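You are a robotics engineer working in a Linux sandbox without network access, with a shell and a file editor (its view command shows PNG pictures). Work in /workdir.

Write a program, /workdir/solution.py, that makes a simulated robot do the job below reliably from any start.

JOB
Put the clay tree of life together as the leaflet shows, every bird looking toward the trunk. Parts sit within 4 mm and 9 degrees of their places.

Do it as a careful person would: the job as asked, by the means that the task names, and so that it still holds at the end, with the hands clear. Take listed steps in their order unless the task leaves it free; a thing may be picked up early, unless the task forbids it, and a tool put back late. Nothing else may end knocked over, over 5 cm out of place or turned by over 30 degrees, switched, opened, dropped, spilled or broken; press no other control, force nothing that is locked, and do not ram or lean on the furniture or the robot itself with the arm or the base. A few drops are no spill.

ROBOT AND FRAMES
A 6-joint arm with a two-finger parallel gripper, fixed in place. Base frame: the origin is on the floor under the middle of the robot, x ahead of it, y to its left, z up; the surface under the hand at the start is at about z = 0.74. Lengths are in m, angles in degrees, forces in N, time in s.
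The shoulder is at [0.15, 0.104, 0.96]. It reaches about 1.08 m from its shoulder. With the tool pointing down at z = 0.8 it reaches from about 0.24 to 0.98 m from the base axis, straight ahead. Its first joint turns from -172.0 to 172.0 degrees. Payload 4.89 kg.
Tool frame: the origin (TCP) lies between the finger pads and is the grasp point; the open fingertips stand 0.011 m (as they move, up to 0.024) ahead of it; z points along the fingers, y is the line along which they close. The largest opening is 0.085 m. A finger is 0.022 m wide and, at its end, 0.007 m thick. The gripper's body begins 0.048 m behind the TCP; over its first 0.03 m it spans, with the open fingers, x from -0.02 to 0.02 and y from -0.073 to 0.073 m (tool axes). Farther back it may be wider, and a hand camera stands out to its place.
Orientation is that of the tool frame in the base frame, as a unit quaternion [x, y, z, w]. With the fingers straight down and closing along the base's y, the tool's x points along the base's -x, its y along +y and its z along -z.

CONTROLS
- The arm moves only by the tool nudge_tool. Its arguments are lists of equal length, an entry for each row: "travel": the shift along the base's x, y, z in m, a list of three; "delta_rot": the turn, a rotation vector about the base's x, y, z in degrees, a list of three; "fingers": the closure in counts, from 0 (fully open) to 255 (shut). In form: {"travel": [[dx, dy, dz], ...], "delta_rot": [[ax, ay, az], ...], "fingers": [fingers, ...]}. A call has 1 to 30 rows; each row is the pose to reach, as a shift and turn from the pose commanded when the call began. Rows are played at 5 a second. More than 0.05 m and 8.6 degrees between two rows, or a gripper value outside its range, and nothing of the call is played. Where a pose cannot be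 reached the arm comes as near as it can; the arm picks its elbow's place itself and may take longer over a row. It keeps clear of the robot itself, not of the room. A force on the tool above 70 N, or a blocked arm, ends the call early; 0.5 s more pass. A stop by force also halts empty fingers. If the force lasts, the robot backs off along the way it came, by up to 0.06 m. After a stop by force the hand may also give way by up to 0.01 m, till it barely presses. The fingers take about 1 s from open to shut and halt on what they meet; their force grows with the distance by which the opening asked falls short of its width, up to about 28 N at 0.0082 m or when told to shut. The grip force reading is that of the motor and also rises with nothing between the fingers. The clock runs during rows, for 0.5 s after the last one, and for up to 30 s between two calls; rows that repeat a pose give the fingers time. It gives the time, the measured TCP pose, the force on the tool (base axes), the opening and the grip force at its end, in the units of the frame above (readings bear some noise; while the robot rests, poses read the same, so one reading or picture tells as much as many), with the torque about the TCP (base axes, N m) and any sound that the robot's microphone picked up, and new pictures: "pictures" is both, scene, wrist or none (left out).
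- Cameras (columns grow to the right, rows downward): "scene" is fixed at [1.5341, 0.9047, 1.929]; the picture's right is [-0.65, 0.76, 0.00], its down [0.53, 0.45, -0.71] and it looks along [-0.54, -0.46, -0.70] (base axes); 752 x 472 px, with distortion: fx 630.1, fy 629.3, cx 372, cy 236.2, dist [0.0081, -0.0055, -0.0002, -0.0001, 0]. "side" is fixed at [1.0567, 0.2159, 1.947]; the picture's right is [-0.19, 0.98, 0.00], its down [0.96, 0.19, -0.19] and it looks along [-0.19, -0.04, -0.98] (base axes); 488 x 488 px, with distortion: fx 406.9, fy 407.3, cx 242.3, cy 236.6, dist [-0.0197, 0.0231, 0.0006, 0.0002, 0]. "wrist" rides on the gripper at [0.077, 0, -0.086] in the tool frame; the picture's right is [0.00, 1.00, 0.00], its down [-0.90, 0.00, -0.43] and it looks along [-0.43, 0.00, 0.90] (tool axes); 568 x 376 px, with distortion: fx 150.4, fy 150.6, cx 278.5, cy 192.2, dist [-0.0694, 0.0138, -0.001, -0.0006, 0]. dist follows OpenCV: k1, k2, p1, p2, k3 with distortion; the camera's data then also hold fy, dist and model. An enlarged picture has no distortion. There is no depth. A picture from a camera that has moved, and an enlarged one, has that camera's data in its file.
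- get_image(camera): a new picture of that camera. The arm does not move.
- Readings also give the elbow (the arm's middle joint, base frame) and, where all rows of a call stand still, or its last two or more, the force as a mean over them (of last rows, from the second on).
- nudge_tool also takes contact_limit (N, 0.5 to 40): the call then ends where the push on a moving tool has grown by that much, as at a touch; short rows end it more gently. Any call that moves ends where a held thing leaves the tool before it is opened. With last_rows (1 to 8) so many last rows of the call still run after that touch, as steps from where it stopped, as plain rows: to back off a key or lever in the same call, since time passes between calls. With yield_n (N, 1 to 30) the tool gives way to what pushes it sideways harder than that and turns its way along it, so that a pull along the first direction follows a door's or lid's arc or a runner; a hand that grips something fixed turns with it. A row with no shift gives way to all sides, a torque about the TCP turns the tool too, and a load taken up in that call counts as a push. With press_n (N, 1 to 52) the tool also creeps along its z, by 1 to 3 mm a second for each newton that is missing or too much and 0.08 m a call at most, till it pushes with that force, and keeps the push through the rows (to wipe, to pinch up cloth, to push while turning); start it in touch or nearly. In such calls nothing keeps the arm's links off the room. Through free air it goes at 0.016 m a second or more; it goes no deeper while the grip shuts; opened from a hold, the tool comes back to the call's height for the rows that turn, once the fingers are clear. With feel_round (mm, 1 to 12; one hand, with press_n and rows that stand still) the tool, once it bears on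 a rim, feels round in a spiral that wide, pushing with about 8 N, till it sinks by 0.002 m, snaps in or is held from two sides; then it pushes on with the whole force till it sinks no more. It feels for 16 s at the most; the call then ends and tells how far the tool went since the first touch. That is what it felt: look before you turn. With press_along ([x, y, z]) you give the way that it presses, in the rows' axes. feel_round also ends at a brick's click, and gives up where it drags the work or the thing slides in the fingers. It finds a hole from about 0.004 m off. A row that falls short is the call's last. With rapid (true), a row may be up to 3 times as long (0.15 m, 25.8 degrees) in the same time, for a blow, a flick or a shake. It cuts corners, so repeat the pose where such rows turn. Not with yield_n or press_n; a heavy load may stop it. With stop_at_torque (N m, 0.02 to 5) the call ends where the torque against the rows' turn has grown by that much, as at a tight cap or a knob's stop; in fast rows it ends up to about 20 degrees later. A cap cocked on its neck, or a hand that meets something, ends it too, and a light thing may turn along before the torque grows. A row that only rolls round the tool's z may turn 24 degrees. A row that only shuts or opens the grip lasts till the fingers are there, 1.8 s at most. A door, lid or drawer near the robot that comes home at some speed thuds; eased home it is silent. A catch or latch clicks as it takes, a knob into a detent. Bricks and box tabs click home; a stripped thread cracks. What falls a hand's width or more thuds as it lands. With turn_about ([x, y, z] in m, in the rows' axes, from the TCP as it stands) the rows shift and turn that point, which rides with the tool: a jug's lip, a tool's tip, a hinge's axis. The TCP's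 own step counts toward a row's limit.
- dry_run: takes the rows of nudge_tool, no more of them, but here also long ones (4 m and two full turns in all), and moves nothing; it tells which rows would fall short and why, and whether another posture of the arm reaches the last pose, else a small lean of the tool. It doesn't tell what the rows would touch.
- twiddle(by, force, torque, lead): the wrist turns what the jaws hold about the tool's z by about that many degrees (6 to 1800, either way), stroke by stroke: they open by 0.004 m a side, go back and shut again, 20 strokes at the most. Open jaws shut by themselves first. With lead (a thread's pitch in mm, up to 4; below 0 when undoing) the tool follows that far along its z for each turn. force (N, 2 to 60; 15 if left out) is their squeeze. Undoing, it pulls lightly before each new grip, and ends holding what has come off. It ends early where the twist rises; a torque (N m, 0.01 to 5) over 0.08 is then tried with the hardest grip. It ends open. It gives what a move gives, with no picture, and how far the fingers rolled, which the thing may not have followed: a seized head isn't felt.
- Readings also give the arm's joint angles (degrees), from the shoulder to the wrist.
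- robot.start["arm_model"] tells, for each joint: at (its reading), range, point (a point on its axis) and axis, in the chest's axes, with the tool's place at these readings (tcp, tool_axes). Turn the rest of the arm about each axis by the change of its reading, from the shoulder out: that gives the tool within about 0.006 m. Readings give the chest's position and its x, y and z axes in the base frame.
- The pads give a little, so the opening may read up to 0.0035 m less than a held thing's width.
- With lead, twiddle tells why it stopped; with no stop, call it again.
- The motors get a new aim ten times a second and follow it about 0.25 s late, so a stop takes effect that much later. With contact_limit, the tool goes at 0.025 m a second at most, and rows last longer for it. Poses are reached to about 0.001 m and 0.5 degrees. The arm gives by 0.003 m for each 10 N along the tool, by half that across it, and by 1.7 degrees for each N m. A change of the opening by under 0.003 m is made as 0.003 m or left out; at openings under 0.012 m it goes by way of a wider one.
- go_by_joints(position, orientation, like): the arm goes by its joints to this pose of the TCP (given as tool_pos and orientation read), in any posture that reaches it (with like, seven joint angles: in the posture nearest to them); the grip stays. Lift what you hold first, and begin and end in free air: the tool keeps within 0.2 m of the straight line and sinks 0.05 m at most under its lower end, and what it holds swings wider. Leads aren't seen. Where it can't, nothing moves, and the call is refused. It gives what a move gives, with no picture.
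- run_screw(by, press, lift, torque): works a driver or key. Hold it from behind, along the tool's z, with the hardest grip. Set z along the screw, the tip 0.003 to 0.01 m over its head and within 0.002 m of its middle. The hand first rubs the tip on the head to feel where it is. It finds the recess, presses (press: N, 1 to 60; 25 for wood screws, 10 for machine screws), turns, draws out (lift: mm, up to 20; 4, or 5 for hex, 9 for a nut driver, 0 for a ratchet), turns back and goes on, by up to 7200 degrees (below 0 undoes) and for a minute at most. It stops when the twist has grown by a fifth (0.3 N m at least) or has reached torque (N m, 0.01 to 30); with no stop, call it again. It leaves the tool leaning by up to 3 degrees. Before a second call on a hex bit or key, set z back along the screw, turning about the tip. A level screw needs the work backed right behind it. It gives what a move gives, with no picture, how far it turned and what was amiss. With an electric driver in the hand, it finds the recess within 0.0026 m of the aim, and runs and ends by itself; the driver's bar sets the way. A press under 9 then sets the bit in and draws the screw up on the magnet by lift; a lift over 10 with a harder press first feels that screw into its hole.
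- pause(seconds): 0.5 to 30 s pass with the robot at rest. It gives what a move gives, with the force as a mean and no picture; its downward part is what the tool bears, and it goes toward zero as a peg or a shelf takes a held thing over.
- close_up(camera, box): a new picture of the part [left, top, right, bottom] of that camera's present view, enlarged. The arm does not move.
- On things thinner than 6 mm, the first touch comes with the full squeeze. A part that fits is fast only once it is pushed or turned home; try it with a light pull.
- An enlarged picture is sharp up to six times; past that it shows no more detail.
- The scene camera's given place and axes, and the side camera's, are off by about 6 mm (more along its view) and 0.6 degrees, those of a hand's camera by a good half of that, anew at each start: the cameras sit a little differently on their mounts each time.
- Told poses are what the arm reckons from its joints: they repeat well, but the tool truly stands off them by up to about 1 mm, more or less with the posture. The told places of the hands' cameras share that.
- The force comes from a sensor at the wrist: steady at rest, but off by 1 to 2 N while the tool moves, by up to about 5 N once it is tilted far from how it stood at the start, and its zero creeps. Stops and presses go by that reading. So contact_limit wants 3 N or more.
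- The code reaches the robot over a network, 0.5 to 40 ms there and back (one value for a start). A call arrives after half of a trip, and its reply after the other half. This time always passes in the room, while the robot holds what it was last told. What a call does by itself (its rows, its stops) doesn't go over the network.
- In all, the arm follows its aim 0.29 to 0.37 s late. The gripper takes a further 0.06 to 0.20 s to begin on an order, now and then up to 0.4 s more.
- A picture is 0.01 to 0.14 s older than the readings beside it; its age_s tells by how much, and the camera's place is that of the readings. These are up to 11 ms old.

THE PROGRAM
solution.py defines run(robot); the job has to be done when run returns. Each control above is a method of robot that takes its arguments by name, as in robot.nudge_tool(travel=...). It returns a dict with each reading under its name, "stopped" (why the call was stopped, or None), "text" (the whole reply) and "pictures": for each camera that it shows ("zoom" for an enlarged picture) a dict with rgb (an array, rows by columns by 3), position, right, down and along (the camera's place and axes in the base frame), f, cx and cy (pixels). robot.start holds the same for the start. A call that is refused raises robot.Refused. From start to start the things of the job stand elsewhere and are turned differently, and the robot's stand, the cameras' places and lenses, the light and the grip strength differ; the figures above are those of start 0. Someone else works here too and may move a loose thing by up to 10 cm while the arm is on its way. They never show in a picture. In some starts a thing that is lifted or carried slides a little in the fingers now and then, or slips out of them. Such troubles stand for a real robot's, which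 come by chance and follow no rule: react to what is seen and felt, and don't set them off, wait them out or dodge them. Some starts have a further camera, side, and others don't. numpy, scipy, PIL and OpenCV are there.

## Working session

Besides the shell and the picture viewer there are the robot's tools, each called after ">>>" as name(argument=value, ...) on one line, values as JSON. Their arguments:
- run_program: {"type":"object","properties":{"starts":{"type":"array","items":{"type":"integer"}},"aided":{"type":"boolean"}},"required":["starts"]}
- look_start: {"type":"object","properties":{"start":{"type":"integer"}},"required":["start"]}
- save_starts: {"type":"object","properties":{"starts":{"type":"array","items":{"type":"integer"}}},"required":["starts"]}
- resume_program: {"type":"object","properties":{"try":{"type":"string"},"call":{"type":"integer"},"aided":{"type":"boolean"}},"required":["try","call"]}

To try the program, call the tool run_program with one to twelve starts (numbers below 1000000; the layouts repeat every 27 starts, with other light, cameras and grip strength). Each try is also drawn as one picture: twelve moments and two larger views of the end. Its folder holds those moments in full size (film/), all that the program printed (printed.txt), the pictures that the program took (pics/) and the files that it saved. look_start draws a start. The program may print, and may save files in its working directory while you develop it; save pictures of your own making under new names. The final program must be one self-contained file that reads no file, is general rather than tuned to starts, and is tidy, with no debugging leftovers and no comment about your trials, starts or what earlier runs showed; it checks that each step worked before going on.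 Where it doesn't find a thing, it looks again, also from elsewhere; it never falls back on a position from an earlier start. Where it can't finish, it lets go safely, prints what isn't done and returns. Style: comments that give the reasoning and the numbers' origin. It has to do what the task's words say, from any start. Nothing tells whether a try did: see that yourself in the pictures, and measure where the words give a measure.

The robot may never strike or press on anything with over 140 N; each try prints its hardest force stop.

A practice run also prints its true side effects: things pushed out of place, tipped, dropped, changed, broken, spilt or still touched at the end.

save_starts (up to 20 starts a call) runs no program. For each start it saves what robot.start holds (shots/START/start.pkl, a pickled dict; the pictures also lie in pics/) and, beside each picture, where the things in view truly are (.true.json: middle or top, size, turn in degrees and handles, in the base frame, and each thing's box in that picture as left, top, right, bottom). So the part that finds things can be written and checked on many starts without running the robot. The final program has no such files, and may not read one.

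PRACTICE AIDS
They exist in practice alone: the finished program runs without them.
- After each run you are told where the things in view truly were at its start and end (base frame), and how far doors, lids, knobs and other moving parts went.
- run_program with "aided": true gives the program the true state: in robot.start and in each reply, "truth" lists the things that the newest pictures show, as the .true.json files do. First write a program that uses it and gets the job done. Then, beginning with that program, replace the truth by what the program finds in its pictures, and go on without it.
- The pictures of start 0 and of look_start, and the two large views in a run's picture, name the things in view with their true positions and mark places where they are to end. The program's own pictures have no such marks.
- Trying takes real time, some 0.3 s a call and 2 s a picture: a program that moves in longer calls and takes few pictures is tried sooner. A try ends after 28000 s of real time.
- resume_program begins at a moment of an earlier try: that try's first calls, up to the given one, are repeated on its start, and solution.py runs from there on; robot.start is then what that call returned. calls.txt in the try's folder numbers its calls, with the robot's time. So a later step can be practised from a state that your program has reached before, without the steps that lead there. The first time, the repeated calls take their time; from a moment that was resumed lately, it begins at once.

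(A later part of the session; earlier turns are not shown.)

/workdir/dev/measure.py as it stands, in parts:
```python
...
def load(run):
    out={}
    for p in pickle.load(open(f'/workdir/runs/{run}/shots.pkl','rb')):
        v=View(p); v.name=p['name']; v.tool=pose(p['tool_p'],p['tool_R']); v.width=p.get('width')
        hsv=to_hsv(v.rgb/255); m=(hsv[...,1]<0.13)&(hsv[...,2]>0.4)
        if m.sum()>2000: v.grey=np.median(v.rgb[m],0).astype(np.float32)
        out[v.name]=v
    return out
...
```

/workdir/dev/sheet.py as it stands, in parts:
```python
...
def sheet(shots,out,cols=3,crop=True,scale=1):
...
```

```bash
cd /workdir/dev; for f in devlib.py measure.py m3.py m5.py sheet.py base0.py base1.py ex4.py; do echo "#### $f"; cat $f; done
```

```text
#### devlib.py
import pickle,sys,json,glob,os,time
HERE=os.path.dirname(os.path.abspath(__file__))
def src(*names): return '\n'.join(open(os.path.join(HERE,n)).read() for n in names)
#### measure.py
from devlib import *
exec(src('p1_geom.py','colours0.py'))
COLOUR_TABLE=np.array(list(COLOURS.values()),np.float32)
exec(src('p3_vision.py'))
def hand_shapes(v): return []
from sheet import sheet
def load(run):
    out={}
    for p in pickle.load(open(f'/workdir/runs/{run}/shots.pkl','rb')):
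        v=View(p); v.name=p['name']; v.tool=pose(p['tool_p'],p['tool_R']); v.width=p.get('width')
        hsv=to_hsv(v.rgb/255); m=(hsv[...,1]<0.13)&(hsv[...,2]>0.4)
        if m.sum()>2000: v.grey=np.median(v.rgb[m],0).astype(np.float32)
        out[v.name]=v
    return out
def overlay(v,items,size=400,name=''):
    pts=np.vstack([v.project(apply(pl,sh.points)) for sh,pl in items[:1]])
    lo=np.maximum(pts.min(0)-10,0);hi=np.minimum(pts.max(0)+10,v.size); k=size/max((hi-lo).max(),20)
    im=cv2.warpAffine(v.rgb,np.array([[k,0,-lo[0]*k],[0,k,-lo[1]*k]]),(size,size),flags=cv2.INTER_CUBIC)
    for sh,pl in items:
        o=outline(v,sh,pl,hand_shapes(v),140)
        if o is None: continue
        for p in o[0]: cv2.circle(im,tuple(int(round(a*4)) for a in (p-lo)*k),3,(255,255,255),-1,cv2.LINE_AA,2); cv2.circle(im,tuple(int(round(a*4)) for a in (p-lo)*k),1,(0,0,0),-1,8,2)
    return dict(rgb=im,name=name or getattr(v,'name',''))
def m_foot(r=70,h=22,bev=1,r2=45,h2=32,r3=16,h3=45,lr=52,lz=31,la=9,lb=5.5,lc=3,lp=0,tl=18,tw=12,th=14,tb=1.3):
    s=lathe('clay',[(r,0),(r,h),(r2,h2),(r3,h3)])+tenon('clay',0,h3,tl,tw,th,tb)
    for a in range(0,360,30): s+=ball('stem',(lr*np.cos(np.radians(a)),lr*np.sin(np.radians(a)),lz),(la,lb,lc),lp,a)
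    return s
def m_trunk(colour='red',r=17,h=48,bev=1,b0=5,b1=8,br=17.15,dr=16.6,dz=24,da=1.2,db=2.4,tl=18,tw=12,th=14,tb=1.3):
    s=drum(colour,r,h,bev)+band('white',br,b0,b1)+band('white',br,h-b1,h-b0)+tenon('clay',0,h,tl,tw,th,tb)
    for a in range(0,360,45): s+=ball('yellow',(dr*np.cos(np.radians(a)),dr*np.sin(np.radians(a)),dz),(da,db,db),0,a)
    return s
def m_bird(colour='blue',wing='yellow',r=9,h=14,bev=1,bx=0,bz=22,ba=14.5,bb=8.3,bc=8.5,bp=0,hx=10.5,hz=34,hr=6,k0=15,k1=21,kz=34,kz1=33.5,kr=2,tx=-16.5,tz=29,ta=9,tb=4.5,tc=2,tp=45,wx=-2,wy=7.5,wz=23,wa=8.5,wb=1.7,wc=4.5,wp=10):
    s=drum('stem',r,h,bev)+ball(colour,(bx,0,bz),(ba,bb,bc),bp)+ball(colour,(hx,0,hz),(hr,hr,hr))+rod('orange',(k0,0,kz),(k1,0,kz1),kr,0.2)+ball(colour,(tx,0,tz),(ta,tb,tc),tp)
    for y in (-wy,wy): s+=ball(wing,(wx,y,wz),(wa,wb,wc),wp)
    return s
def m_flower(colour='pink',r=9,h=14,bev=1,z=29,pr=11,pa=5.8,pb=4.5,pc=5.8,ca=6.5,cb=5.5):
    s=drum('stem',r,h,bev)+ball('yellow',(0,0,z),(ca,cb,ca))
    for a in np.arange(22.5,360,45): s+=ball(colour,(pr*np.cos(np.radians(a)),0,z+pr*np.sin(np.radians(a))),(pa,pb,pc),-a)
    return s
def m_cup(r=14,h=30,bev=1,b0=20,b1=24,br=14.15,hr=7.5):
    return drum('teal',r,h,bev)+band('white',br,b0,b1)+band('hole',hr,h-1,h+0.03)
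def m_candle(r=7,h=55,r1=2.8,h1=61,wr=0.5,h2=66):
    return lathe('wax',[(r,0),(r,h),(r1,h1)])+band('white',wr,h1,h2)
def m_holder(r=14,h=10,bev=0.8,hr=7.6): return drum('wood',r,h,bev)
def m_sun(r=16,h=22,bev=1,z=48,dr=27,dt=6,db=2.5,dbt=2.5,r0=26,r1=36,ra=4.2,rb=1.2,da=30,a0=0):
    s=drum('yellow',r,h,bev)+rod('yellow',(0,-dt+dbt,z),(0,dt-dbt,z),dr,dr)
    for k in (-1,1): s+=rod('yellow',(0,k*(dt-dbt),z),(0,k*dt,z),dr,dr-db)
    for a in np.radians(np.arange(-4,5)*da+a0):
        d=np.array([np.sin(a),0,np.cos(a)]); s+=rod('orange',d*r0+Z*z,d*r1+Z*z,ra,rb)
    return s
def m_bough(n=3,r=18,h=33,bev=1,b0=13,b1=19,br=18.15,tl=18,tw=12,th=14,tb=1.3,x0=45,pitch=45,dr=12,dz=26,dr1=11,dz1=22,dr0=6,dz0=16,pl=8,pw=4,ph=11,pb=0.8,rr=2.75,
            az0=16,az1=11,az2=10,az3=13,ar0=7,ar1=6.5,ar2=6,ar3=5.5,lx=-18,ly=6,lz=12,lz0=14,la=8.5,lb=1.7,lc=4,lp=10):
    s=drum('bough',r,h,bev)+band('yellow',br,b0,b1)+tenon('clay',0,h,tl,tw,th,tb)
    xs=[x0+pitch*i for i in range(n)]
    arm=[(16,az0,ar0),(xs[0],az1,ar1),(xs[1],az2,ar2)]+([(xs[2],az3,ar3)] if n==3 else [])
    for k in (-1,1):
        for (xa,za,ra),(xb,zb,rb) in zip(arm,arm[1:]): s+=rod('bough',(k*xa,0,za),(k*xb,0,zb),ra,rb)
        for i,x in enumerate(xs):
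            s+=lathe('white',[(dr0,dz0),(dr1,dz1),(dr,dz)],k*x)
            s+=tenon('steel',k*x,dz,pl,pw,ph,pb) if i<2 else lathe('steel',[(rr,dz),(rr,dz+ph-pb),(rr-pb,dz+ph)],k*x)
            for y in (-ly,ly): s+=ball('leaf',(k*(x+lx),y,lz0 if i==0 else lz),(la,lb,lc),-k*lp)
    return s
import inspect
def defaults(fn): return {k:p.default for k,p in inspect.signature(fn).parameters.items()}
class Quick(Shape):
    def surface(self,sp): return super().surface(0.02)
def crossing(view,shape,place,pix,nrm,near,w=5):
    a=pix-nrm*w;b=pix+nrm*w
    ok=shape.cast(place,view.eye,view.rays(a))[1]==near
    ok&=shape.cast(place,view.eye,view.rays(b))[1]!=near
    for _ in range(11):
        m=(a+b)/2; s=(shape.cast(place,view.eye,view.rays(m))[1]==near)[:,None]
        a=np.where(s,m,a);b=np.where(s,b,m)
    return (((a+b)/2-pix)*nrm).sum(1),ok
def shapefit(fn,P,free,groups,spans=(3,2,1.5,1,0.7,0.7),zfix=0.15):
    """groups: list of [place, views, others, overrides]"""
    P={**defaults(fn),**P}; P0=dict(P)
    for span in spans:
        n=len(free)+6*len(groups); H=np.zeros((n,n));g=np.zeros(n); agree=[]
        for gi,G in enumerate(groups):
            Q={**P,**G[3]}; sh=Shape(fn(**Q))
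            ds=[0.5 if k.endswith('p') and k!='lpx' or k in('a0',) else 0.1 for k in free]
            alt=[Quick(fn(**{**Q,k:Q[k]+d})) if k not in G[3] else None for k,d in zip(free,ds)]
            place=G[0]; c=len(free)+6*gi
            for v in G[1]:
                o=outline(v,sh,place,G[2],110)
                if o is None: continue
                pix,nrm,near,far,pts=o; ps=v.pixel_size(pts)
                sp=float(np.clip(span*MM/np.median(ps),2.5,40))
                off,q=find_edges(v,pix,nrm,near,far,sp)
                base,ok=crossing(v,sh,place,pix,nrm,near,2.0)
                J=np.zeros((len(pix),n))
                for j,(s2,d) in enumerate(zip(alt,ds)):
                    if s2 is None: continue
                    x,o2=crossing(v,s2,place,pix,nrm,near,2.0); J[:,j]=np.where(o2,(x-base)/d,0)
                for j in range(6):
                    st=np.zeros(6); st[j]=1e-4 if j<3 else 1e-3
                    J[:,c+j]=((v.project(apply(moved(place,st)@inverse(place),pts))-v.project(pts))*nrm).sum(1)/st[j]
                r=off-base
                w=ok*np.minimum(q/0.5,1)/(1+(r/(sp*0.25))**2)*(ps/0.15e-3)**2*40/len(r)
                H+=(J.T*w)@J; g+=(J.T*w)@r; agree.append(np.mean((abs(r*ps)<0.3e-3)&(q>0.12)))
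            I=trust((30,30,zfix),(0.1,0.1,20)); H[c:c+6,c:c+6]+=I
            g[c:c+6]+=I@np.r_[0,0,(G[4] if len(G)>4 else 0.752)-place[2,3],np.radians(swing(place[:3,2],Z))]
        for j,k in enumerate(free):
            sg=20 if ds[j]==0.5 else 3; H[j,j]+=1/sg**2*4; g[j]+=(P0[k]-P[k])/sg**2*0.5
        st=np.linalg.solve(H,g)
        for j,k in enumerate(free): P[k]=P[k]+float(np.clip(st[j],-(8 if ds[j]==0.5 else 1.5),8 if ds[j]==0.5 else 1.5))
        for gi,G in enumerate(groups): c=len(free)+6*gi; G[0]=moved(G[0],st[c:c+6])
    sd=np.sqrt(np.diag(np.linalg.inv(H)))
    print(fn.__name__,'agree',np.round(np.mean(agree),2),' '.join(f'{k}={P[k]:.2f}'+(f'(±{s:.1f})' if s>0.25 else '') for k,s in zip(free,sd)))
    for G in groups: print('   ',np.round(G[0][:3,3]*1000,1),round(heading(G[0][:3,0]),1))
    return P
def at(x,y,yaw,z=0.752): return pose((x,y,z))@turn(Z,yaw)
#### m3.py
import measure
from measure import *
V=load('004_start1'); W=load('003_start0'); R,corr,corr0=pickle.load(open('shapes1.pkl','rb')); Pf,_,fpl=pickle.load(open('foot1.pkl','rb'))
for v in V.values(): v.camera=v.told@corr
for v in W.values(): v.camera=v.told@corr0
def vs(V,k): return [v for n,v in V.items() if n.startswith(k+'_') and 'scene' not in n]
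def tenon2(colour,x,z,length,width,height,bevel,bh):
    a,b,sh=length/2,width/2,z+height-bh
    return block(colour,(x-a,-b,z-1),(x+a,b,sh))+block(colour,(x-a,-b,sh),(x+a,b,z+height),bevel)
def m_flower(colour='pink',r=9,h=15,bev=1,z=29,pr=10.5,pa=5.6,pb=4.2,pc=5.6,ca=6,cb=5.4,n=8,ph=0):
    s=drum('stem',r,h,bev)+ball('yellow',(0,0,z),(ca,cb,ca))
    for a in np.arange(n)*360/n+ph: s+=ball(colour,(pr*np.cos(np.radians(a)),0,z+pr*np.sin(np.radians(a))),(pa,pb,pc),-a)
    return s
def m_bough(n=3,r=18,h=30,bev=1,b0=12,b1=18,br=18.15,tl=18,tw=12,th=17,tb=1,tbh=2.5,x0=48,x1=92,x2=135,dr=12,dz=24,dr1=11.3,dz1=20,dr0=6.4,dz0=12.6,pl=8,pw=4,ph=12,pb=0.9,pbh=2,rr=3,
            az0=13.4,az1=10,az2=10,az3=11,ar=6.4,ar3=5.9,lx0=28,lx1=72,lx2=115,ly=6,lz=11,la=9.2,lb=1.8,lc=4,lp=25,xm=34,xe=120):
    s=drum('bough',r,h,bev)+band('yellow',br,b0,b1)+tenon2('clay',0,h,tl,tw,th,tb,tbh)
    xs=[x0,x1,x2][:n]
    arm=[(16,az0,ar),(xm,az1,ar),(xe,az2,ar),(xs[-1],az3,ar3)]
    for k in (-1,1):
        for (xa,za,ra),(xb,zb,rb) in zip(arm,arm[1:]): s+=rod('bough',(k*xa,0,za),(k*xb,0,zb),ra,rb)
        for i,x in enumerate(xs):
            s+=lathe('white',[(dr0,dz0),(dr1,dz1),(dr,dz)],k*x)
            s+=tenon2('steel',k*x,dz,pl,pw,ph,pb,pbh) if i<2 else lathe('steel',[(rr,dz),(rr,dz+ph-pbh),(rr-pb,dz+ph)],k*x)
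            for y in (-ly,ly): s+=ball('leaf',(k*[lx0,lx1,lx2][i],y,lz),(la,lb,lc),-k*lp)
    return s
def m_trunk(colour='red',r=17,h=45,bev=1,b0=5,b1=8,br=17.15,dr=16.5,da=1.2,db=2.7,tl=18,tw=12,th=17,tb=1,tbh=2.5):
    s=drum(colour,r,h,bev)+band('white',br,b0,b1)+band('white',br,h-b1,h-b0)+tenon2('clay',0,h,tl,tw,th,tb,tbh)
    for a in range(0,360,45): s+=ball('yellow',(dr*np.cos(np.radians(a)),dr*np.sin(np.radians(a)),h/2),(da,db,db),0,a)
    return s
def m_cand(r=7,h=60,r1=3,h1=66,h2=71,hr=14,hh=10):
    return lathe('wax',[(r,0),(r,h),(r1,h1)])+band('white',0.5,h1,h2)+drum('wood',hr,hh,0.8)
def m_foot2(r=70,h=22,r3=17,h3=42,lr=49.5,lz=30,la=11.5,lb=5.7,lc=2.4,lp=0):
    s=lathe('clay',[(r,0),(r,h),(r3,h3)])+tenon2('clay',0,h3,18,12,17,1,2.5)
    for a in range(0,360,30): s+=ball('stem',(lr*np.cos(np.radians(a)),lr*np.sin(np.radians(a)),lz),(la,lb,lc),lp,a)
    return s
L=[]
Z0=0.7518
def do(name,fn,P,free,G,show=2,pre=(6,3,2)):
    for g in G: g[0]=fit(Shape(fn(**{**P,**g[3]})),g[0],g[1],g[2],pre,info=trust((10,10,0.3),(0.3,0.3,10))).place; g.append(Z0)
    P=shapefit(fn,P,free.split(),G,(3,2,1.5,1,1,0.7,0.7),0.3); R[name]=P
    for v in G[0][1][:show]: L.append(overlay(v,[(Shape(fn(**{**P,**G[0][3]})),G[0][0])]))
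if __name__=='__main__':
  for n,ph in ((8,0),(7,90),(7,-90),(8,22.5)):
    G=[[at(0.7678,-0.2069,-119),vs(V,'flower'),[],{}],[at(0.7375,-0.0517,-139),vs(W,'flower'),[],{}]]
    print(n,ph,[round(fit(Shape(m_flower(n=n,ph=ph)),g[0],g[1]).agreement,2) for g in G])
  do('flower',m_flower,{},'z pr pa pb pc ca cb',G,1)
  do('trunk',m_trunk,{},'h th tb tbh',[[at(0.68,0.292,-60),vs(V,'trunk'),[],{}],[at(0.851,0.07,-49),vs(W,'trunk'),[],{}]],0)
  do('candle',m_cand,{},'r h r1 h1 h2 hr hh',[[at(0.76,0.076,0),vs(V,'candle'),[],{}],[at(0.851,0.225,0),vs(W,'candle'),[],{}]],1)
  do('lb',m_bough,{},'x0 x1 x2 dr dz dr1 dz1 dr0 dz0 ph pb pbh rr az0 az1 az2 az3 ar3 lx0 lx1 lx2 xm xe',[[at(0.55,-0.131,89),vs(V,'lbend')+vs(V,'lb'),[],{}],[at(0.643,0.016,90),vs(W,'lb')+vs(W,'lbend'),[],{}]],1)
  do('sb',m_bough,{**R['lb'],'n':2,'x1':90,'xe':75},'x0 x1 dz az0 az1 az2 az3 ar3 lx0 lx1 xe',[[at(0.557,0.349,89),vs(V,'sb'),[],{}]],1)
  do('foot',m_foot2,{},'r h r3 lr lz la lb lc',[[fpl,vs(V,'foot'),[],{}]],0)
  # the sun: find its place first
  for D,x,y in ((V,0.715,0.43),(W,0.655,0.655)):
    sh=Shape(m_sun()); best=None
    for dx in (-0.02,-0.01,0,0.01,0.02):
      for dy in (-0.02,-0.01,0,0.01,0.02):
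        for yaw in range(0,180,20):
            pl=at(x+dx,y+dy,yaw); sc=0
            for v in vs(D,'sun'):
                hsv=to_hsv(v.sample(v.project(apply(pl,sh.points[::9]))[None])); sc+=np.maximum(likeness(hsv,2),likeness(hsv,3)).mean()
            if best is None or sc>best[0]: best=(sc,pl)
    f=fit(sh,best[1],vs(D,'sun'),spans=(8,6,4,3,2),info=trust((10,10,0.3),(0.3,0.3,10))); print(f.place[:3,3],heading(f.place[:3,0]),f.agreement)
    R.setdefault('sunpl',[]).append(f.place)
  do('sun',m_sun,{},'r h z dr dt db dbt r1 ra rb da',[[R['sunpl'][0],vs(V,'sun'),[],{}],[R['sunpl'][1],vs(W,'sun'),[],{}]],2)
  L+= [overlay(v,[(Shape(m_sun(**R['sun'])),fit(Shape(m_sun(**R['sun'])),R['sunpl'][1],vs(W,'sun')).place)]) for v in vs(W,'sun')[:2]]
  pickle.dump(R,open('shapes2.pkl','wb'))
  sheet(L,'/tmp/m.png',4,crop=False)
#### m5.py
import measure
from measure import *
exec(src('p2_shapes.py'))
def truth(s):
    seen={}
    for f in sorted(glob.glob(f'/workdir/shots/{s}/pics/*.true.json')):
        for t in json.load(open(f))['things']: seen[(t['name'],tuple(t['centre']))]=t
    return list(seen.values())
def m_board(a=800,b=320,h=12): return block('board',(-a/2,-b/2,-0.3),(a/2,b/2,0))
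def m_leaf(w=420,h=297,lp=55):
    R=rotation(X*lp)
    return [(BLOCK,'white',R@np.array([0,h/2,0]),R@np.diag([w/2,h/2,0.5]),(0,0))]
def prep(s):
    V=load(f'006_start{s}'); T=truth(s); foot=[t for t in T if t['name']=='tree foot'][0]
    fv=[v for n,v in V.items() if n.startswith('foot')]
    pl,corr=calibrate(SHAPES['foot'],at(*foot['centre'][:2],foot['yaw']),fv,np.eye(4))
    for n,v in V.items():
        if 'scene' not in n: v.camera=v.told@corr
    return V,T,pl,corr,fv
if __name__=='__main__':
  stats={};GB=[];GL=[];L=[]
  for s in (0,2,3,4,8,9,10,11,12,13):
    V,T,pl,corr,fv=prep(s)
    yaw=[t for t in T if t['name']=='long bough'][0]['yaw']
    foot=[t for t in T if t['name']=='tree foot'][0]
    print(s,np.round((pl[:3,3]-[*foot['centre'][:2],0.752])*1000,1),np.round(corr[:3,3]*1000,1),np.round(rotation_vector(corr),2),[round(fit(SHAPES['foot'],pl,[v],spans=(1,),info=trust(.001,.001)).agreement,2) for v in fv],[tuple(v.grey.astype(int).tolist()) for v in [V['st_0'],V['st_0.28']]+fv[:2]])
    st=[V[k] for k in('st_-0.28','st_0','st_0.28')]
    base=at(*pl[:2,3],yaw)
    b=fit(Shape(m_board()),base@pose((0,-0.03,0)),st,spans=(30,20,10,5),info=trust((50,50,0.2),(0.05,0.05,5))).place
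    GB.append([b,st,[],{}])
    names={'short trunk piece':['short trunk'],'tall trunk piece':['tall trunk'],'clay bird':['blue bird','white bird'],'clay flower':['pink flower','orange flower'],'candle cup':['cup'],'short candle':['candle'],'tree foot':['foot']}
    for t in T:
        if t['tilt']: continue
        c=[fit(SHAPES[k],at(*t['centre'][:2],t['yaw'],t['foot_top_z'][0]),st,spans=(3,2),info=trust((2,2,0.3),(0.3,0.3,2))) for k in names.get(t['name'],[t['name']])]
        i=int(np.argmax([f.agreement for f in c])); k=names.get(t['name'],[t['name']])[i]; sh=SHAPES[k]
        for v in st+fv:
            p=v.project(apply(c[i].place,sh.points)); lo=np.maximum(p.min(0),0);hi=np.minimum(p.max(0),v.size-1)
            if np.any(hi-lo<5): continue
            g=pixel_grid(np.floor(lo),hi,1.0); lab=sh.cast(c[i].place,v.eye,v.rays(g))[1].reshape(g.shape[:2]); hsv=to_hsv(v.sample(g))
            for cl in set(lab.ravel())-{-1}:
                m=cv2.erode((lab==cl).astype(np.uint8),np.ones((4,4),np.uint8),borderValue=0)>0
                if m.sum()>5: stats.setdefault((COLOUR_NAMES[cl],k if COLOUR_NAMES[cl] in('white','stem','clay') else ''),[]).append((s,hsv[m][::max(1,m.sum()//200)]))
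    for v in st:
        for nm,pts in(('board',np.random.uniform([-.38,-.14,0],[.38,.14,0],(500,3))),('wood',np.random.uniform([-.6,0.17,-.012],[.6,.19,-.012],(300,3))),('wood',np.random.uniform([.42,-.15,-.012],[.6,.19,-.012],(300,3)))):
            p=v.project(apply(b,pts)); p=p[v.inside(p)]
            if len(p): stats.setdefault((nm,''),[]).append((s,to_hsv(v.sample(p[None]))[0]))
  for k in sorted(stats):
    a=np.vstack([x for s,x in stats[k]]); h0=COLOURS[k[0]][0]; a[:,0]=wrap(a[:,0]-h0)+h0
    q=np.percentile(a,[4,50,96],axis=0); per=[np.median(np.vstack([x for s2,x in stats[k] if s2==s]),0) for s in {s for s,x in stats[k]}]; per=np.array(per); per[:,0]=wrap(per[:,0]-h0)+h0
    print(k,len(a),'H',q[:,0].round(),'S',q[:,1].round(2),'V',q[:,2].round(2),'| per start H',per[:,0].min().round(),per[:,0].max().round(),'S',per[:,1].min().round(2),per[:,1].max().round(2))
  P=shapefit(m_board,{},['a','b'],GB[:4],(8,5,4,3,3,2,2))
  pickle.dump([g[0] for g in GB],open('boards.pkl','wb'))
#### sheet.py
import sys,pickle,numpy as np,cv2
def sheet(shots,out,cols=3,crop=True,scale=1):
    ims=[]
    for p in shots:
        im=p['rgb'].copy()
        if crop:
            h,w=im.shape[:2]; im=im[:376,(w-400)//2:(w+400)//2]
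        im=cv2.resize(im,None,fx=scale,fy=scale,interpolation=cv2.INTER_CUBIC if scale>1 else cv2.INTER_AREA)
        im=np.ascontiguousarray(im)
        cv2.putText(im,p.get('name',''),(3,14),0,0.5,(255,255,0),1)
        ims.append(im)
    H=max(i.shape[0] for i in ims);W=max(i.shape[1] for i in ims)
    o=np.zeros((H*((len(ims)+cols-1)//cols),W*cols,3),np.uint8)
    for k,i in enumerate(ims): o[(k//cols)*H:(k//cols)*H+i.shape[0],(k%cols)*W:(k%cols)*W+i.shape[1]]=i
    cv2.imwrite(out,o[:,:,::-1])
if __name__=='__main__':
    S=pickle.load(open(sys.argv[1],'rb'))
    sel=[p for p in S if any(p['name'].startswith(a) for a in sys.argv[3:])]
    print([(p['name'],p['f']) for p in sel])
    sheet(sel,'/tmp/m.png',int(sys.argv[2]))
#### base0.py
import numpy as np, cv2, pickle, time
from scipy.spatial.transform import Rotation as Rot
from PIL import Image
def rz(a): return Rot.from_euler('z',a,degrees=True).as_matrix()
def ry(a): return Rot.from_euler('y',a,degrees=True).as_matrix()
def rx(a): return Rot.from_euler('x',a,degrees=True).as_matrix()
DOWN=np.diag([-1.,1,-1])
class A:
    def __init__(s,robot):
        s.r=robot; s.take(robot.start); s.f=0
        w=robot.start['pictures'].get('wrist') or robot.get_image(camera='wrist')['pictures']['wrist']
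        s.w=w
        s.Rc=s.R.T@np.array([w['right'],w['down'],w['along']]).T; s.pc=s.R.T@(w['position']-s.p)
        s.shots=[]
    def take(s,r):
        s.p=np.array(r['tool_pos']); s.R=Rot.from_quat(r['orientation']).as_matrix(); s.last=r
    def move(s,p=None,R=None,f=None,step=0.04,dstep=8,hold=0,**kw):
        p=s.p if p is None else np.array(p,float); R=s.R if R is None else R
        if f is not None: s.f=int(f)
        d=p-s.p; rv=np.degrees(Rot.from_matrix(R@s.R.T).as_rotvec())
        n=max(1,int(np.ceil(max(np.linalg.norm(d)/step,np.linalg.norm(rv)/dstep))))
        if n+hold>30:
            k=28/n
            r=s.move(s.p+d*k*0.999,Rot.from_rotvec(np.radians(rv*k*0.999)).as_matrix()@s.R,None,step,dstep,0,**kw)
            if r['stopped']: return r
            return s.move(p,R,None,step,dstep,hold,**kw)
        ks=[(i+1)/n for i in range(n)]+[1]*hold
        r=s.r.nudge_tool(travel=[(d*k).tolist() for k in ks],delta_rot=[(rv*k).tolist() for k in ks],fingers=[s.f]*len(ks),**kw)
        s.take(r); return r
    def project(s,X):
        Rc=s.R@s.Rc; pc=s.p+s.R@s.pc; w=s.w
        K=np.array([[w['f'],0,w['cx']],[0,w['fy'],w['cy']],[0,0,1]])
        c=(np.atleast_2d(X)-pc)@Rc
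        return cv2.projectPoints(c,np.zeros(3),np.zeros(3),K,np.array(w['dist']))[0][:,0]
    def zoom(s,X,rad,name):
        X=np.array(X)
        uv=s.project(X+rad*np.vstack([np.eye(3),-np.eye(3)]))
        lo=uv.min(0);hi=uv.max(0)
        box=[int(max(0,lo[0])),int(max(0,lo[1])),int(min(568,hi[0])),int(min(376,hi[1]))]
        r=s.r.close_up(camera='wrist',box=box)
        p=dict(r['pictures']['zoom']); p['tool_p']=s.p.copy(); p['tool_R']=s.R.copy(); p['name']=name; p['width']=s.last['width']; p['box']=box
        s.shots.append(p); return p
    def view(s,X,yaw,tilt,dist,off=0):
        """camera axis (turned by off toward the tcp) through X"""
        R=rz(yaw)@ry(-tilt)@DOWN
        a=np.radians(25.5+off)
        ray=R@np.array([-np.sin(a),0,np.cos(a)])
        return np.array(X)-ray*dist-R@s.pc,R
    def save(s,name='shots.pkl'): pickle.dump(s.shots,open(name,'wb'))
#### base1.py
def ik(p,R):
    z=R[:,2]; W=p-0.242*z-np.array([0.06,0,0.96])
    q1=np.arctan2(W[1],W[0])-np.arcsin(0.134/np.hypot(W[0],W[1]))
    n=np.array([-np.sin(q1),np.cos(q1),0]); e=np.array([np.cos(q1),np.sin(q1),0])
    a=np.cross(z,n); a/=np.linalg.norm(a)
    V=W-0.1*a; r,h=V@e,V[2]; d=np.hypot(r,h)
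    c=(d*d-0.425**2-0.392**2)/(2*0.425*0.392)
    q3=np.arccos(np.clip(c,-1,1))
    q2=np.arctan2(r,h)-np.arctan2(0.392*np.sin(q3),0.425+0.392*np.cos(q3))
    q7=np.arctan2(R[:,1]@a,-R[:,0]@a)
    return np.degrees([q1,q2,q3,q7]),c
def split(R):
    z=R[:,2]; ax=np.cross([0,0,-1.],z); s=np.linalg.norm(ax)
    t=ax/s*np.arctan2(s,-z[2]) if s>1e-9 else np.zeros(3)
    Y=Rot.from_rotvec(-t).as_matrix()@R@DOWN
    return t,np.degrees(np.arctan2(Y[1,0],Y[0,0]))
def join(t,y): return Rot.from_rotvec(t).as_matrix()@rz(y)@DOWN
def go(a,p,R,**kw):
    p=np.array(p,float)
    q,c=ik(p,R)
    if c>0.85 or q[1]>66 or abs(q[3])>172: print('skip',np.round(q),c); return None
    t0,y0=split(a.R);t1,y1=split(R); q0=ik(a.p,a.R)[0]
    want=(q[0]-q[3])-(q0[0]-a.last['joint angles'][6])
    dy=y1-y0; dy+=360*round((want-dy)/360)
    n=int(abs(dy)//150)+1; p0=a.p.copy()
    for i in range(1,n+1):
        k=i/n
        r=a.move(p0+(p-p0)*k,join(t0+(t1-t0)*k,y0+dy*k),**kw)
        if r['stopped']: print('STOP',r['stopped'])
    return r
def fixed_zoom(a,cam,X,rad,name):
    w=a.r.start['pictures'][cam]
    Rc=np.array([w['right'],w['down'],w['along']]).T
    c=(np.array(X)-w['position'])@Rc
    u=w['f']*c[0]/c[2]+w['cx'];v=w['fy']*c[1]/c[2]+w['cy'];r=w['f']*rad/c[2]
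    H,W=w['rgb'].shape[:2]
    box=[int(max(0,u-r)),int(max(0,v-r)),int(min(W,u+r)),int(min(H,v+r))]
    try: p=dict(a.r.close_up(camera=cam,box=box)['pictures']['zoom'])
    except Exception as e: print(name,box,e); return
    p['tool_p']=a.p.copy(); p['tool_R']=a.R.copy(); p['name']=name; p['width']=a.last['width']; p['box']=box
    a.shots.append(p)
#### ex4.py
def run(robot):
    t0=time.time()
    a=A(robot)
    tr=robot.start['truth']
    if isinstance(tr,dict): tr=tr.get('things',tr)
    T={t['name']:t for t in tr}
    foot=np.array(T['tree foot']['centre']); yaw=T['long bough']['yaw'] if 'long bough' in T else 90
    u=np.array([np.cos(np.radians(yaw)),np.sin(np.radians(yaw)),0]); v=np.array([u[1],-u[0],0])
    a.move([a.p[0],a.p[1],1.12])
    for k in (-0.28,0,0.28):
        X=foot+k*u+0.03*v; X[2]=0.76
        for back in np.arange(0.10,0.4,0.02):
            rad=X*[1,1,0]/np.linalg.norm(X[:2])
            R=rz(yaw-90)@DOWN
            C=X-0.1*v-(back-0.1)*rad+[0,0,0.41]
            p=C-R@a.pc
            q,c=ik(p,R)
            if c<0.8: break
        go(a,p,R,hold=1)
        if k==0:
            w=dict(robot.get_image(camera='wrist')['pictures']['wrist']); w['name']='wide'; w['tool_p']=a.p.copy(); w['tool_R']=a.R.copy(); a.shots.append(w)
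        uv=a.project(X)[0]
        box=[int(max(0,uv[0]-110)),int(uv[1]-85),int(min(568,uv[0]+110)),int(uv[1]+62)]
        p=dict(robot.close_up(camera='wrist',box=box)['pictures']['zoom']); p['tool_p']=a.p.copy(); p['tool_R']=a.R.copy(); p['name']=f'st_{k}'; a.shots.append(p)
    for dy,tilt,dist in [(0,0,.25),(-75,-20,.24),(-140,10,.24),(75,-20,.24),(140,0,.24)]:
        p,R=a.view(foot,yaw-90+dy,tilt,dist,5)
        r=go(a,p,R,hold=1)
        if r: a.zoom(foot,0.085,f'foot_{dy}_{tilt}')
    fixed_zoom(a,'scene',foot-0.27*v+[0,0,0.1],0.2,'leaf_scene')
    if abs(foot[0]-0.726)<0.001:
        for d in ([0.0005,0,0],[0,0.0005,0],[0,0,0],[0,0,-0.002],[0,0,-0.002],[0,0,-0.01],[0,0,-0.01],[-0.0005,0,0],[0.0002,0,0],[0,0,0.02],[0,0,0],[0.003,0,0]):
            p0=a.p.copy();R0=a.R.copy(); a.move(a.p+d,step=0.005)
            print(d,np.round((a.p-p0-d)*1000,1),np.round(np.degrees(Rot.from_matrix(a.R@R0.T).as_rotvec()),2),a.last['contact_force'])
    a.save(); print('real',t0,time.time())
```

View /workdir/start0/pics/000_scene.png

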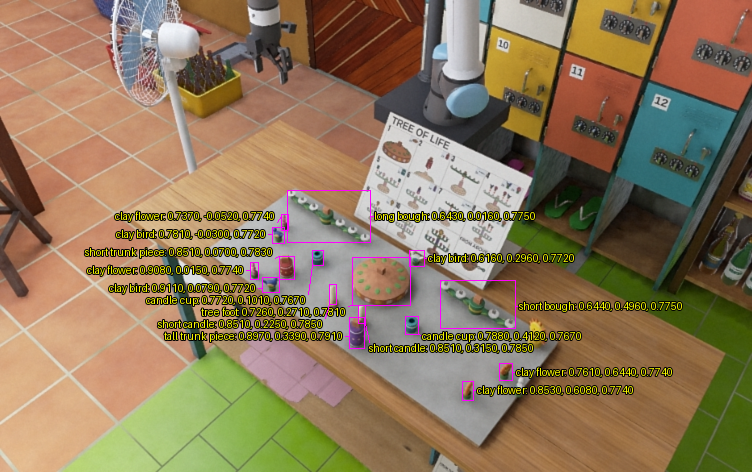

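```bash
cd /workdir/dev; export OMP_NUM_THREADS=1 OPENBLAS_NUM_THREADS=1; cat > /tmp/a.py <<'E'
import sys; sys.path.insert(0,'/workdir/dev')
from sheet import *
L=[]
for s in (0,2,3,4,8,9,10,11,12,13):
    for p in pickle.load(open(f'/workdir/runs/006_start{s}/shots.pkl','rb')):
        if p['name']=='leaf_scene': p['name']=str(s); L.append(p); print(p['rgb'].shape)
sheet(L,'/tmp/m.png',4,crop=False)
E
python /tmp/a.py
```

```text
(472, 752, 3)
(472, 752, 3)
(472, 752, 3)
(472, 752, 3)
(472, 752, 3)
(472, 752, 3)
(472, 752, 3)
(472, 752, 3)
(472, 752, 3)
(472, 752, 3)
```

View /tmp/m.png

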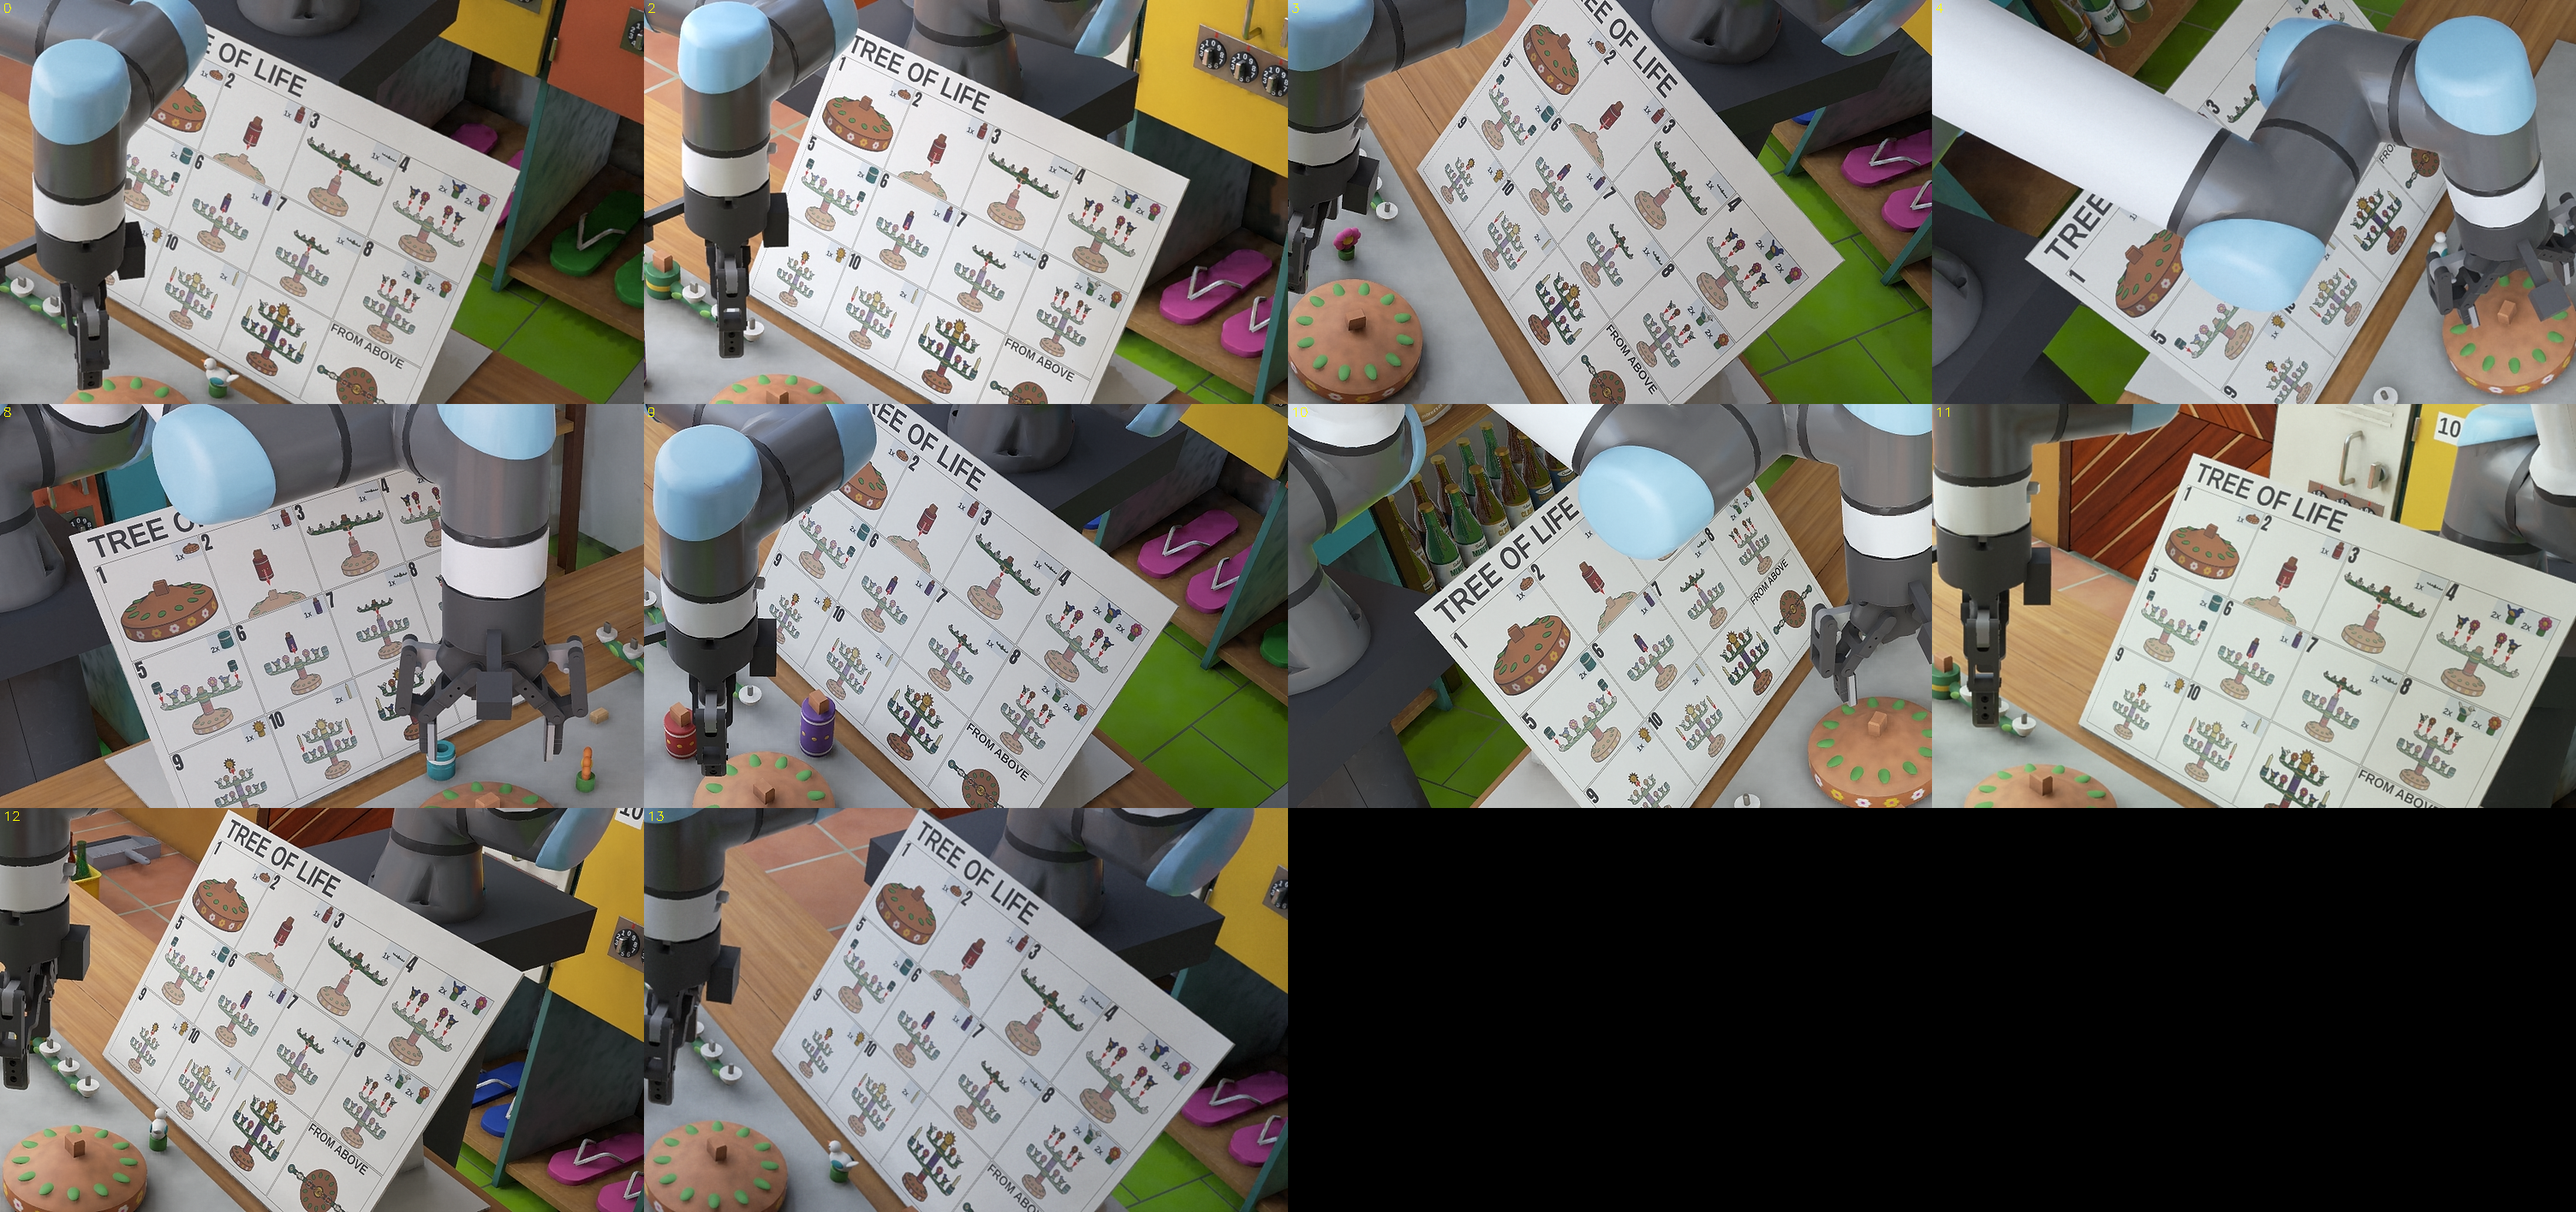

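```bash
cd /workdir/dev; export OMP_NUM_THREADS=1 OPENBLAS_NUM_THREADS=1; cat > /tmp/a.py <<'E'
import sys; sys.path.insert(0,'/workdir/dev')
from sheet import *
L=[]
for s in (0,4,11):
    for p in pickle.load(open(f'/workdir/runs/006_start{s}/shots.pkl','rb')):
        if p['name']=='wide' or p['name'].startswith('st_'): p['name']+=' '+str(s); L.append(p)
sheet(L,'/tmp/m.png',4,crop=False)
E
python /tmp/a.py; python -c "
import pickle
s=pickle.load(open('/workdir/shots/4/start.pkl','rb'))
print({k:(v if k not in('pictures','arm_model','text') else '...') for k,v in s.items()}); print(s['arm_model']); print({k:{a:b for a,b in v.items() if a!='rgb'} for k,v in s['pictures'].items()})"
```

```text
{'stopped': None, 'text': '...', 't': 0.0, 'tool_pos': [0.3637, 0.4764, 1.0066], 'orientation': [0.0, 1.0, 0.0, 0.001], 'contact_force': [0.0, 0.0, 0.0], 'torque': [0.0, 0.0, 0.0], 'width': 0.0853, 'gripper_force': 0.1, 'joint angles': [43.8, 10.6, 0.0, 98.6, 109.3, 90.0, 43.7], 'elbow': [0.112, 0.0588, 1.3779], 'chest position': [0.0001, -0.0, 0.9599], 'chest axes': [[1.0, -0.0002, 0.0], [0.0002, 1.0, 0.0], [0.0, 0.0, 1.0]], 'pictures': '...', 'arm_model': '...'}
{'at': [43.79, 10.64, 0.0, 98.57, 109.29, 90.02, 43.74], 'range': [[-170.0, 170.0], [-95.0, 112.0], [0.0, 0.0], [2.0, 164.0], [-66.0, 273.0], [-170.0, 170.0], [-175.0, 175.0]], 'point': [[0.06, 0.0, 0.0], [-0.0355, 0.0996, 0.0], [-0.0355, 0.0996, 0.0], [0.1118, 0.0594, 0.4177], [0.379, 0.3155, 0.2887], [0.2911, 0.4072, 0.2887], [0.3634, 0.4765, 0.1888]], 'axis': [[0.0, 0.0, 1.0], [-0.692, 0.7219, 0.0], [0.0, 0.0, 0.0], [-0.692, 0.7219, 0.0], [0.692, -0.7219, 0.0], [-0.7219, -0.692, -0.0013], [0.0012, 0.0007, -1.0]], 'slides': [False, False, False, False, False, False, False], 'tcp': [0.3636, 0.4766, 0.0468], 'tool_axes':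 [[-1.0, -0.0009, -0.0012], [-0.0009, 1.0, 0.0007], [0.0012, 0.0007, -1.0]]}
{'scene': {'position': array([ 0.9394, -0.2301,  1.68  ]), 'right': array([0.9345, 0.356 , 0.    ]), 'down': array([ 0.3059, -0.803 , -0.5115]), 'along': array([-0.1821,  0.478 , -0.8593]), 'f': 472.7, 'cx': 372.0, 'cy': 236.2, 'fy': 472.1, 'dist': array([ 0.0081, -0.0055, -0.0002, -0.0001,  0.    ]), 'model': 'radial', 'age_s': 0.022}, 'wrist': {'position': array([0.2861, 0.4768, 1.0923]), 'right': array([-5.e-04,  1.e+00,  3.e-04]), 'down': array([9.012e-01, 3.000e-04, 4.333e-01]), 'along': array([ 4.333e-01,  5.000e-04, -9.012e-01]), 'f': 150.4, 'cx': 278.5, 'cy': 192.2, 'fy': 150.6, 'dist': array([-0.0694,  0.0138, -0.001 , -0.0006,  0.    ]), 'model': 'radial', 'age_s': 0.041}, 'side': {'position': array([0.7156, 0.4835, 1.8399]), 'right': array([-0.9575, -0.2884,  0.    ]), 'down': array([-0.282 ,  0.936 , -0.2107]), 'along': array([ 0.0608, -0.2017, -0.9776]), 'f': 413.6, 'cx': 242.3, 'cy': 236.6, 'fy': 414.0, 'dist': array([-0.0197,  0.0231,  0.0006,  0.0002,  0.    ]), 'model': 'radial', 'age_s': 0.037}}
```

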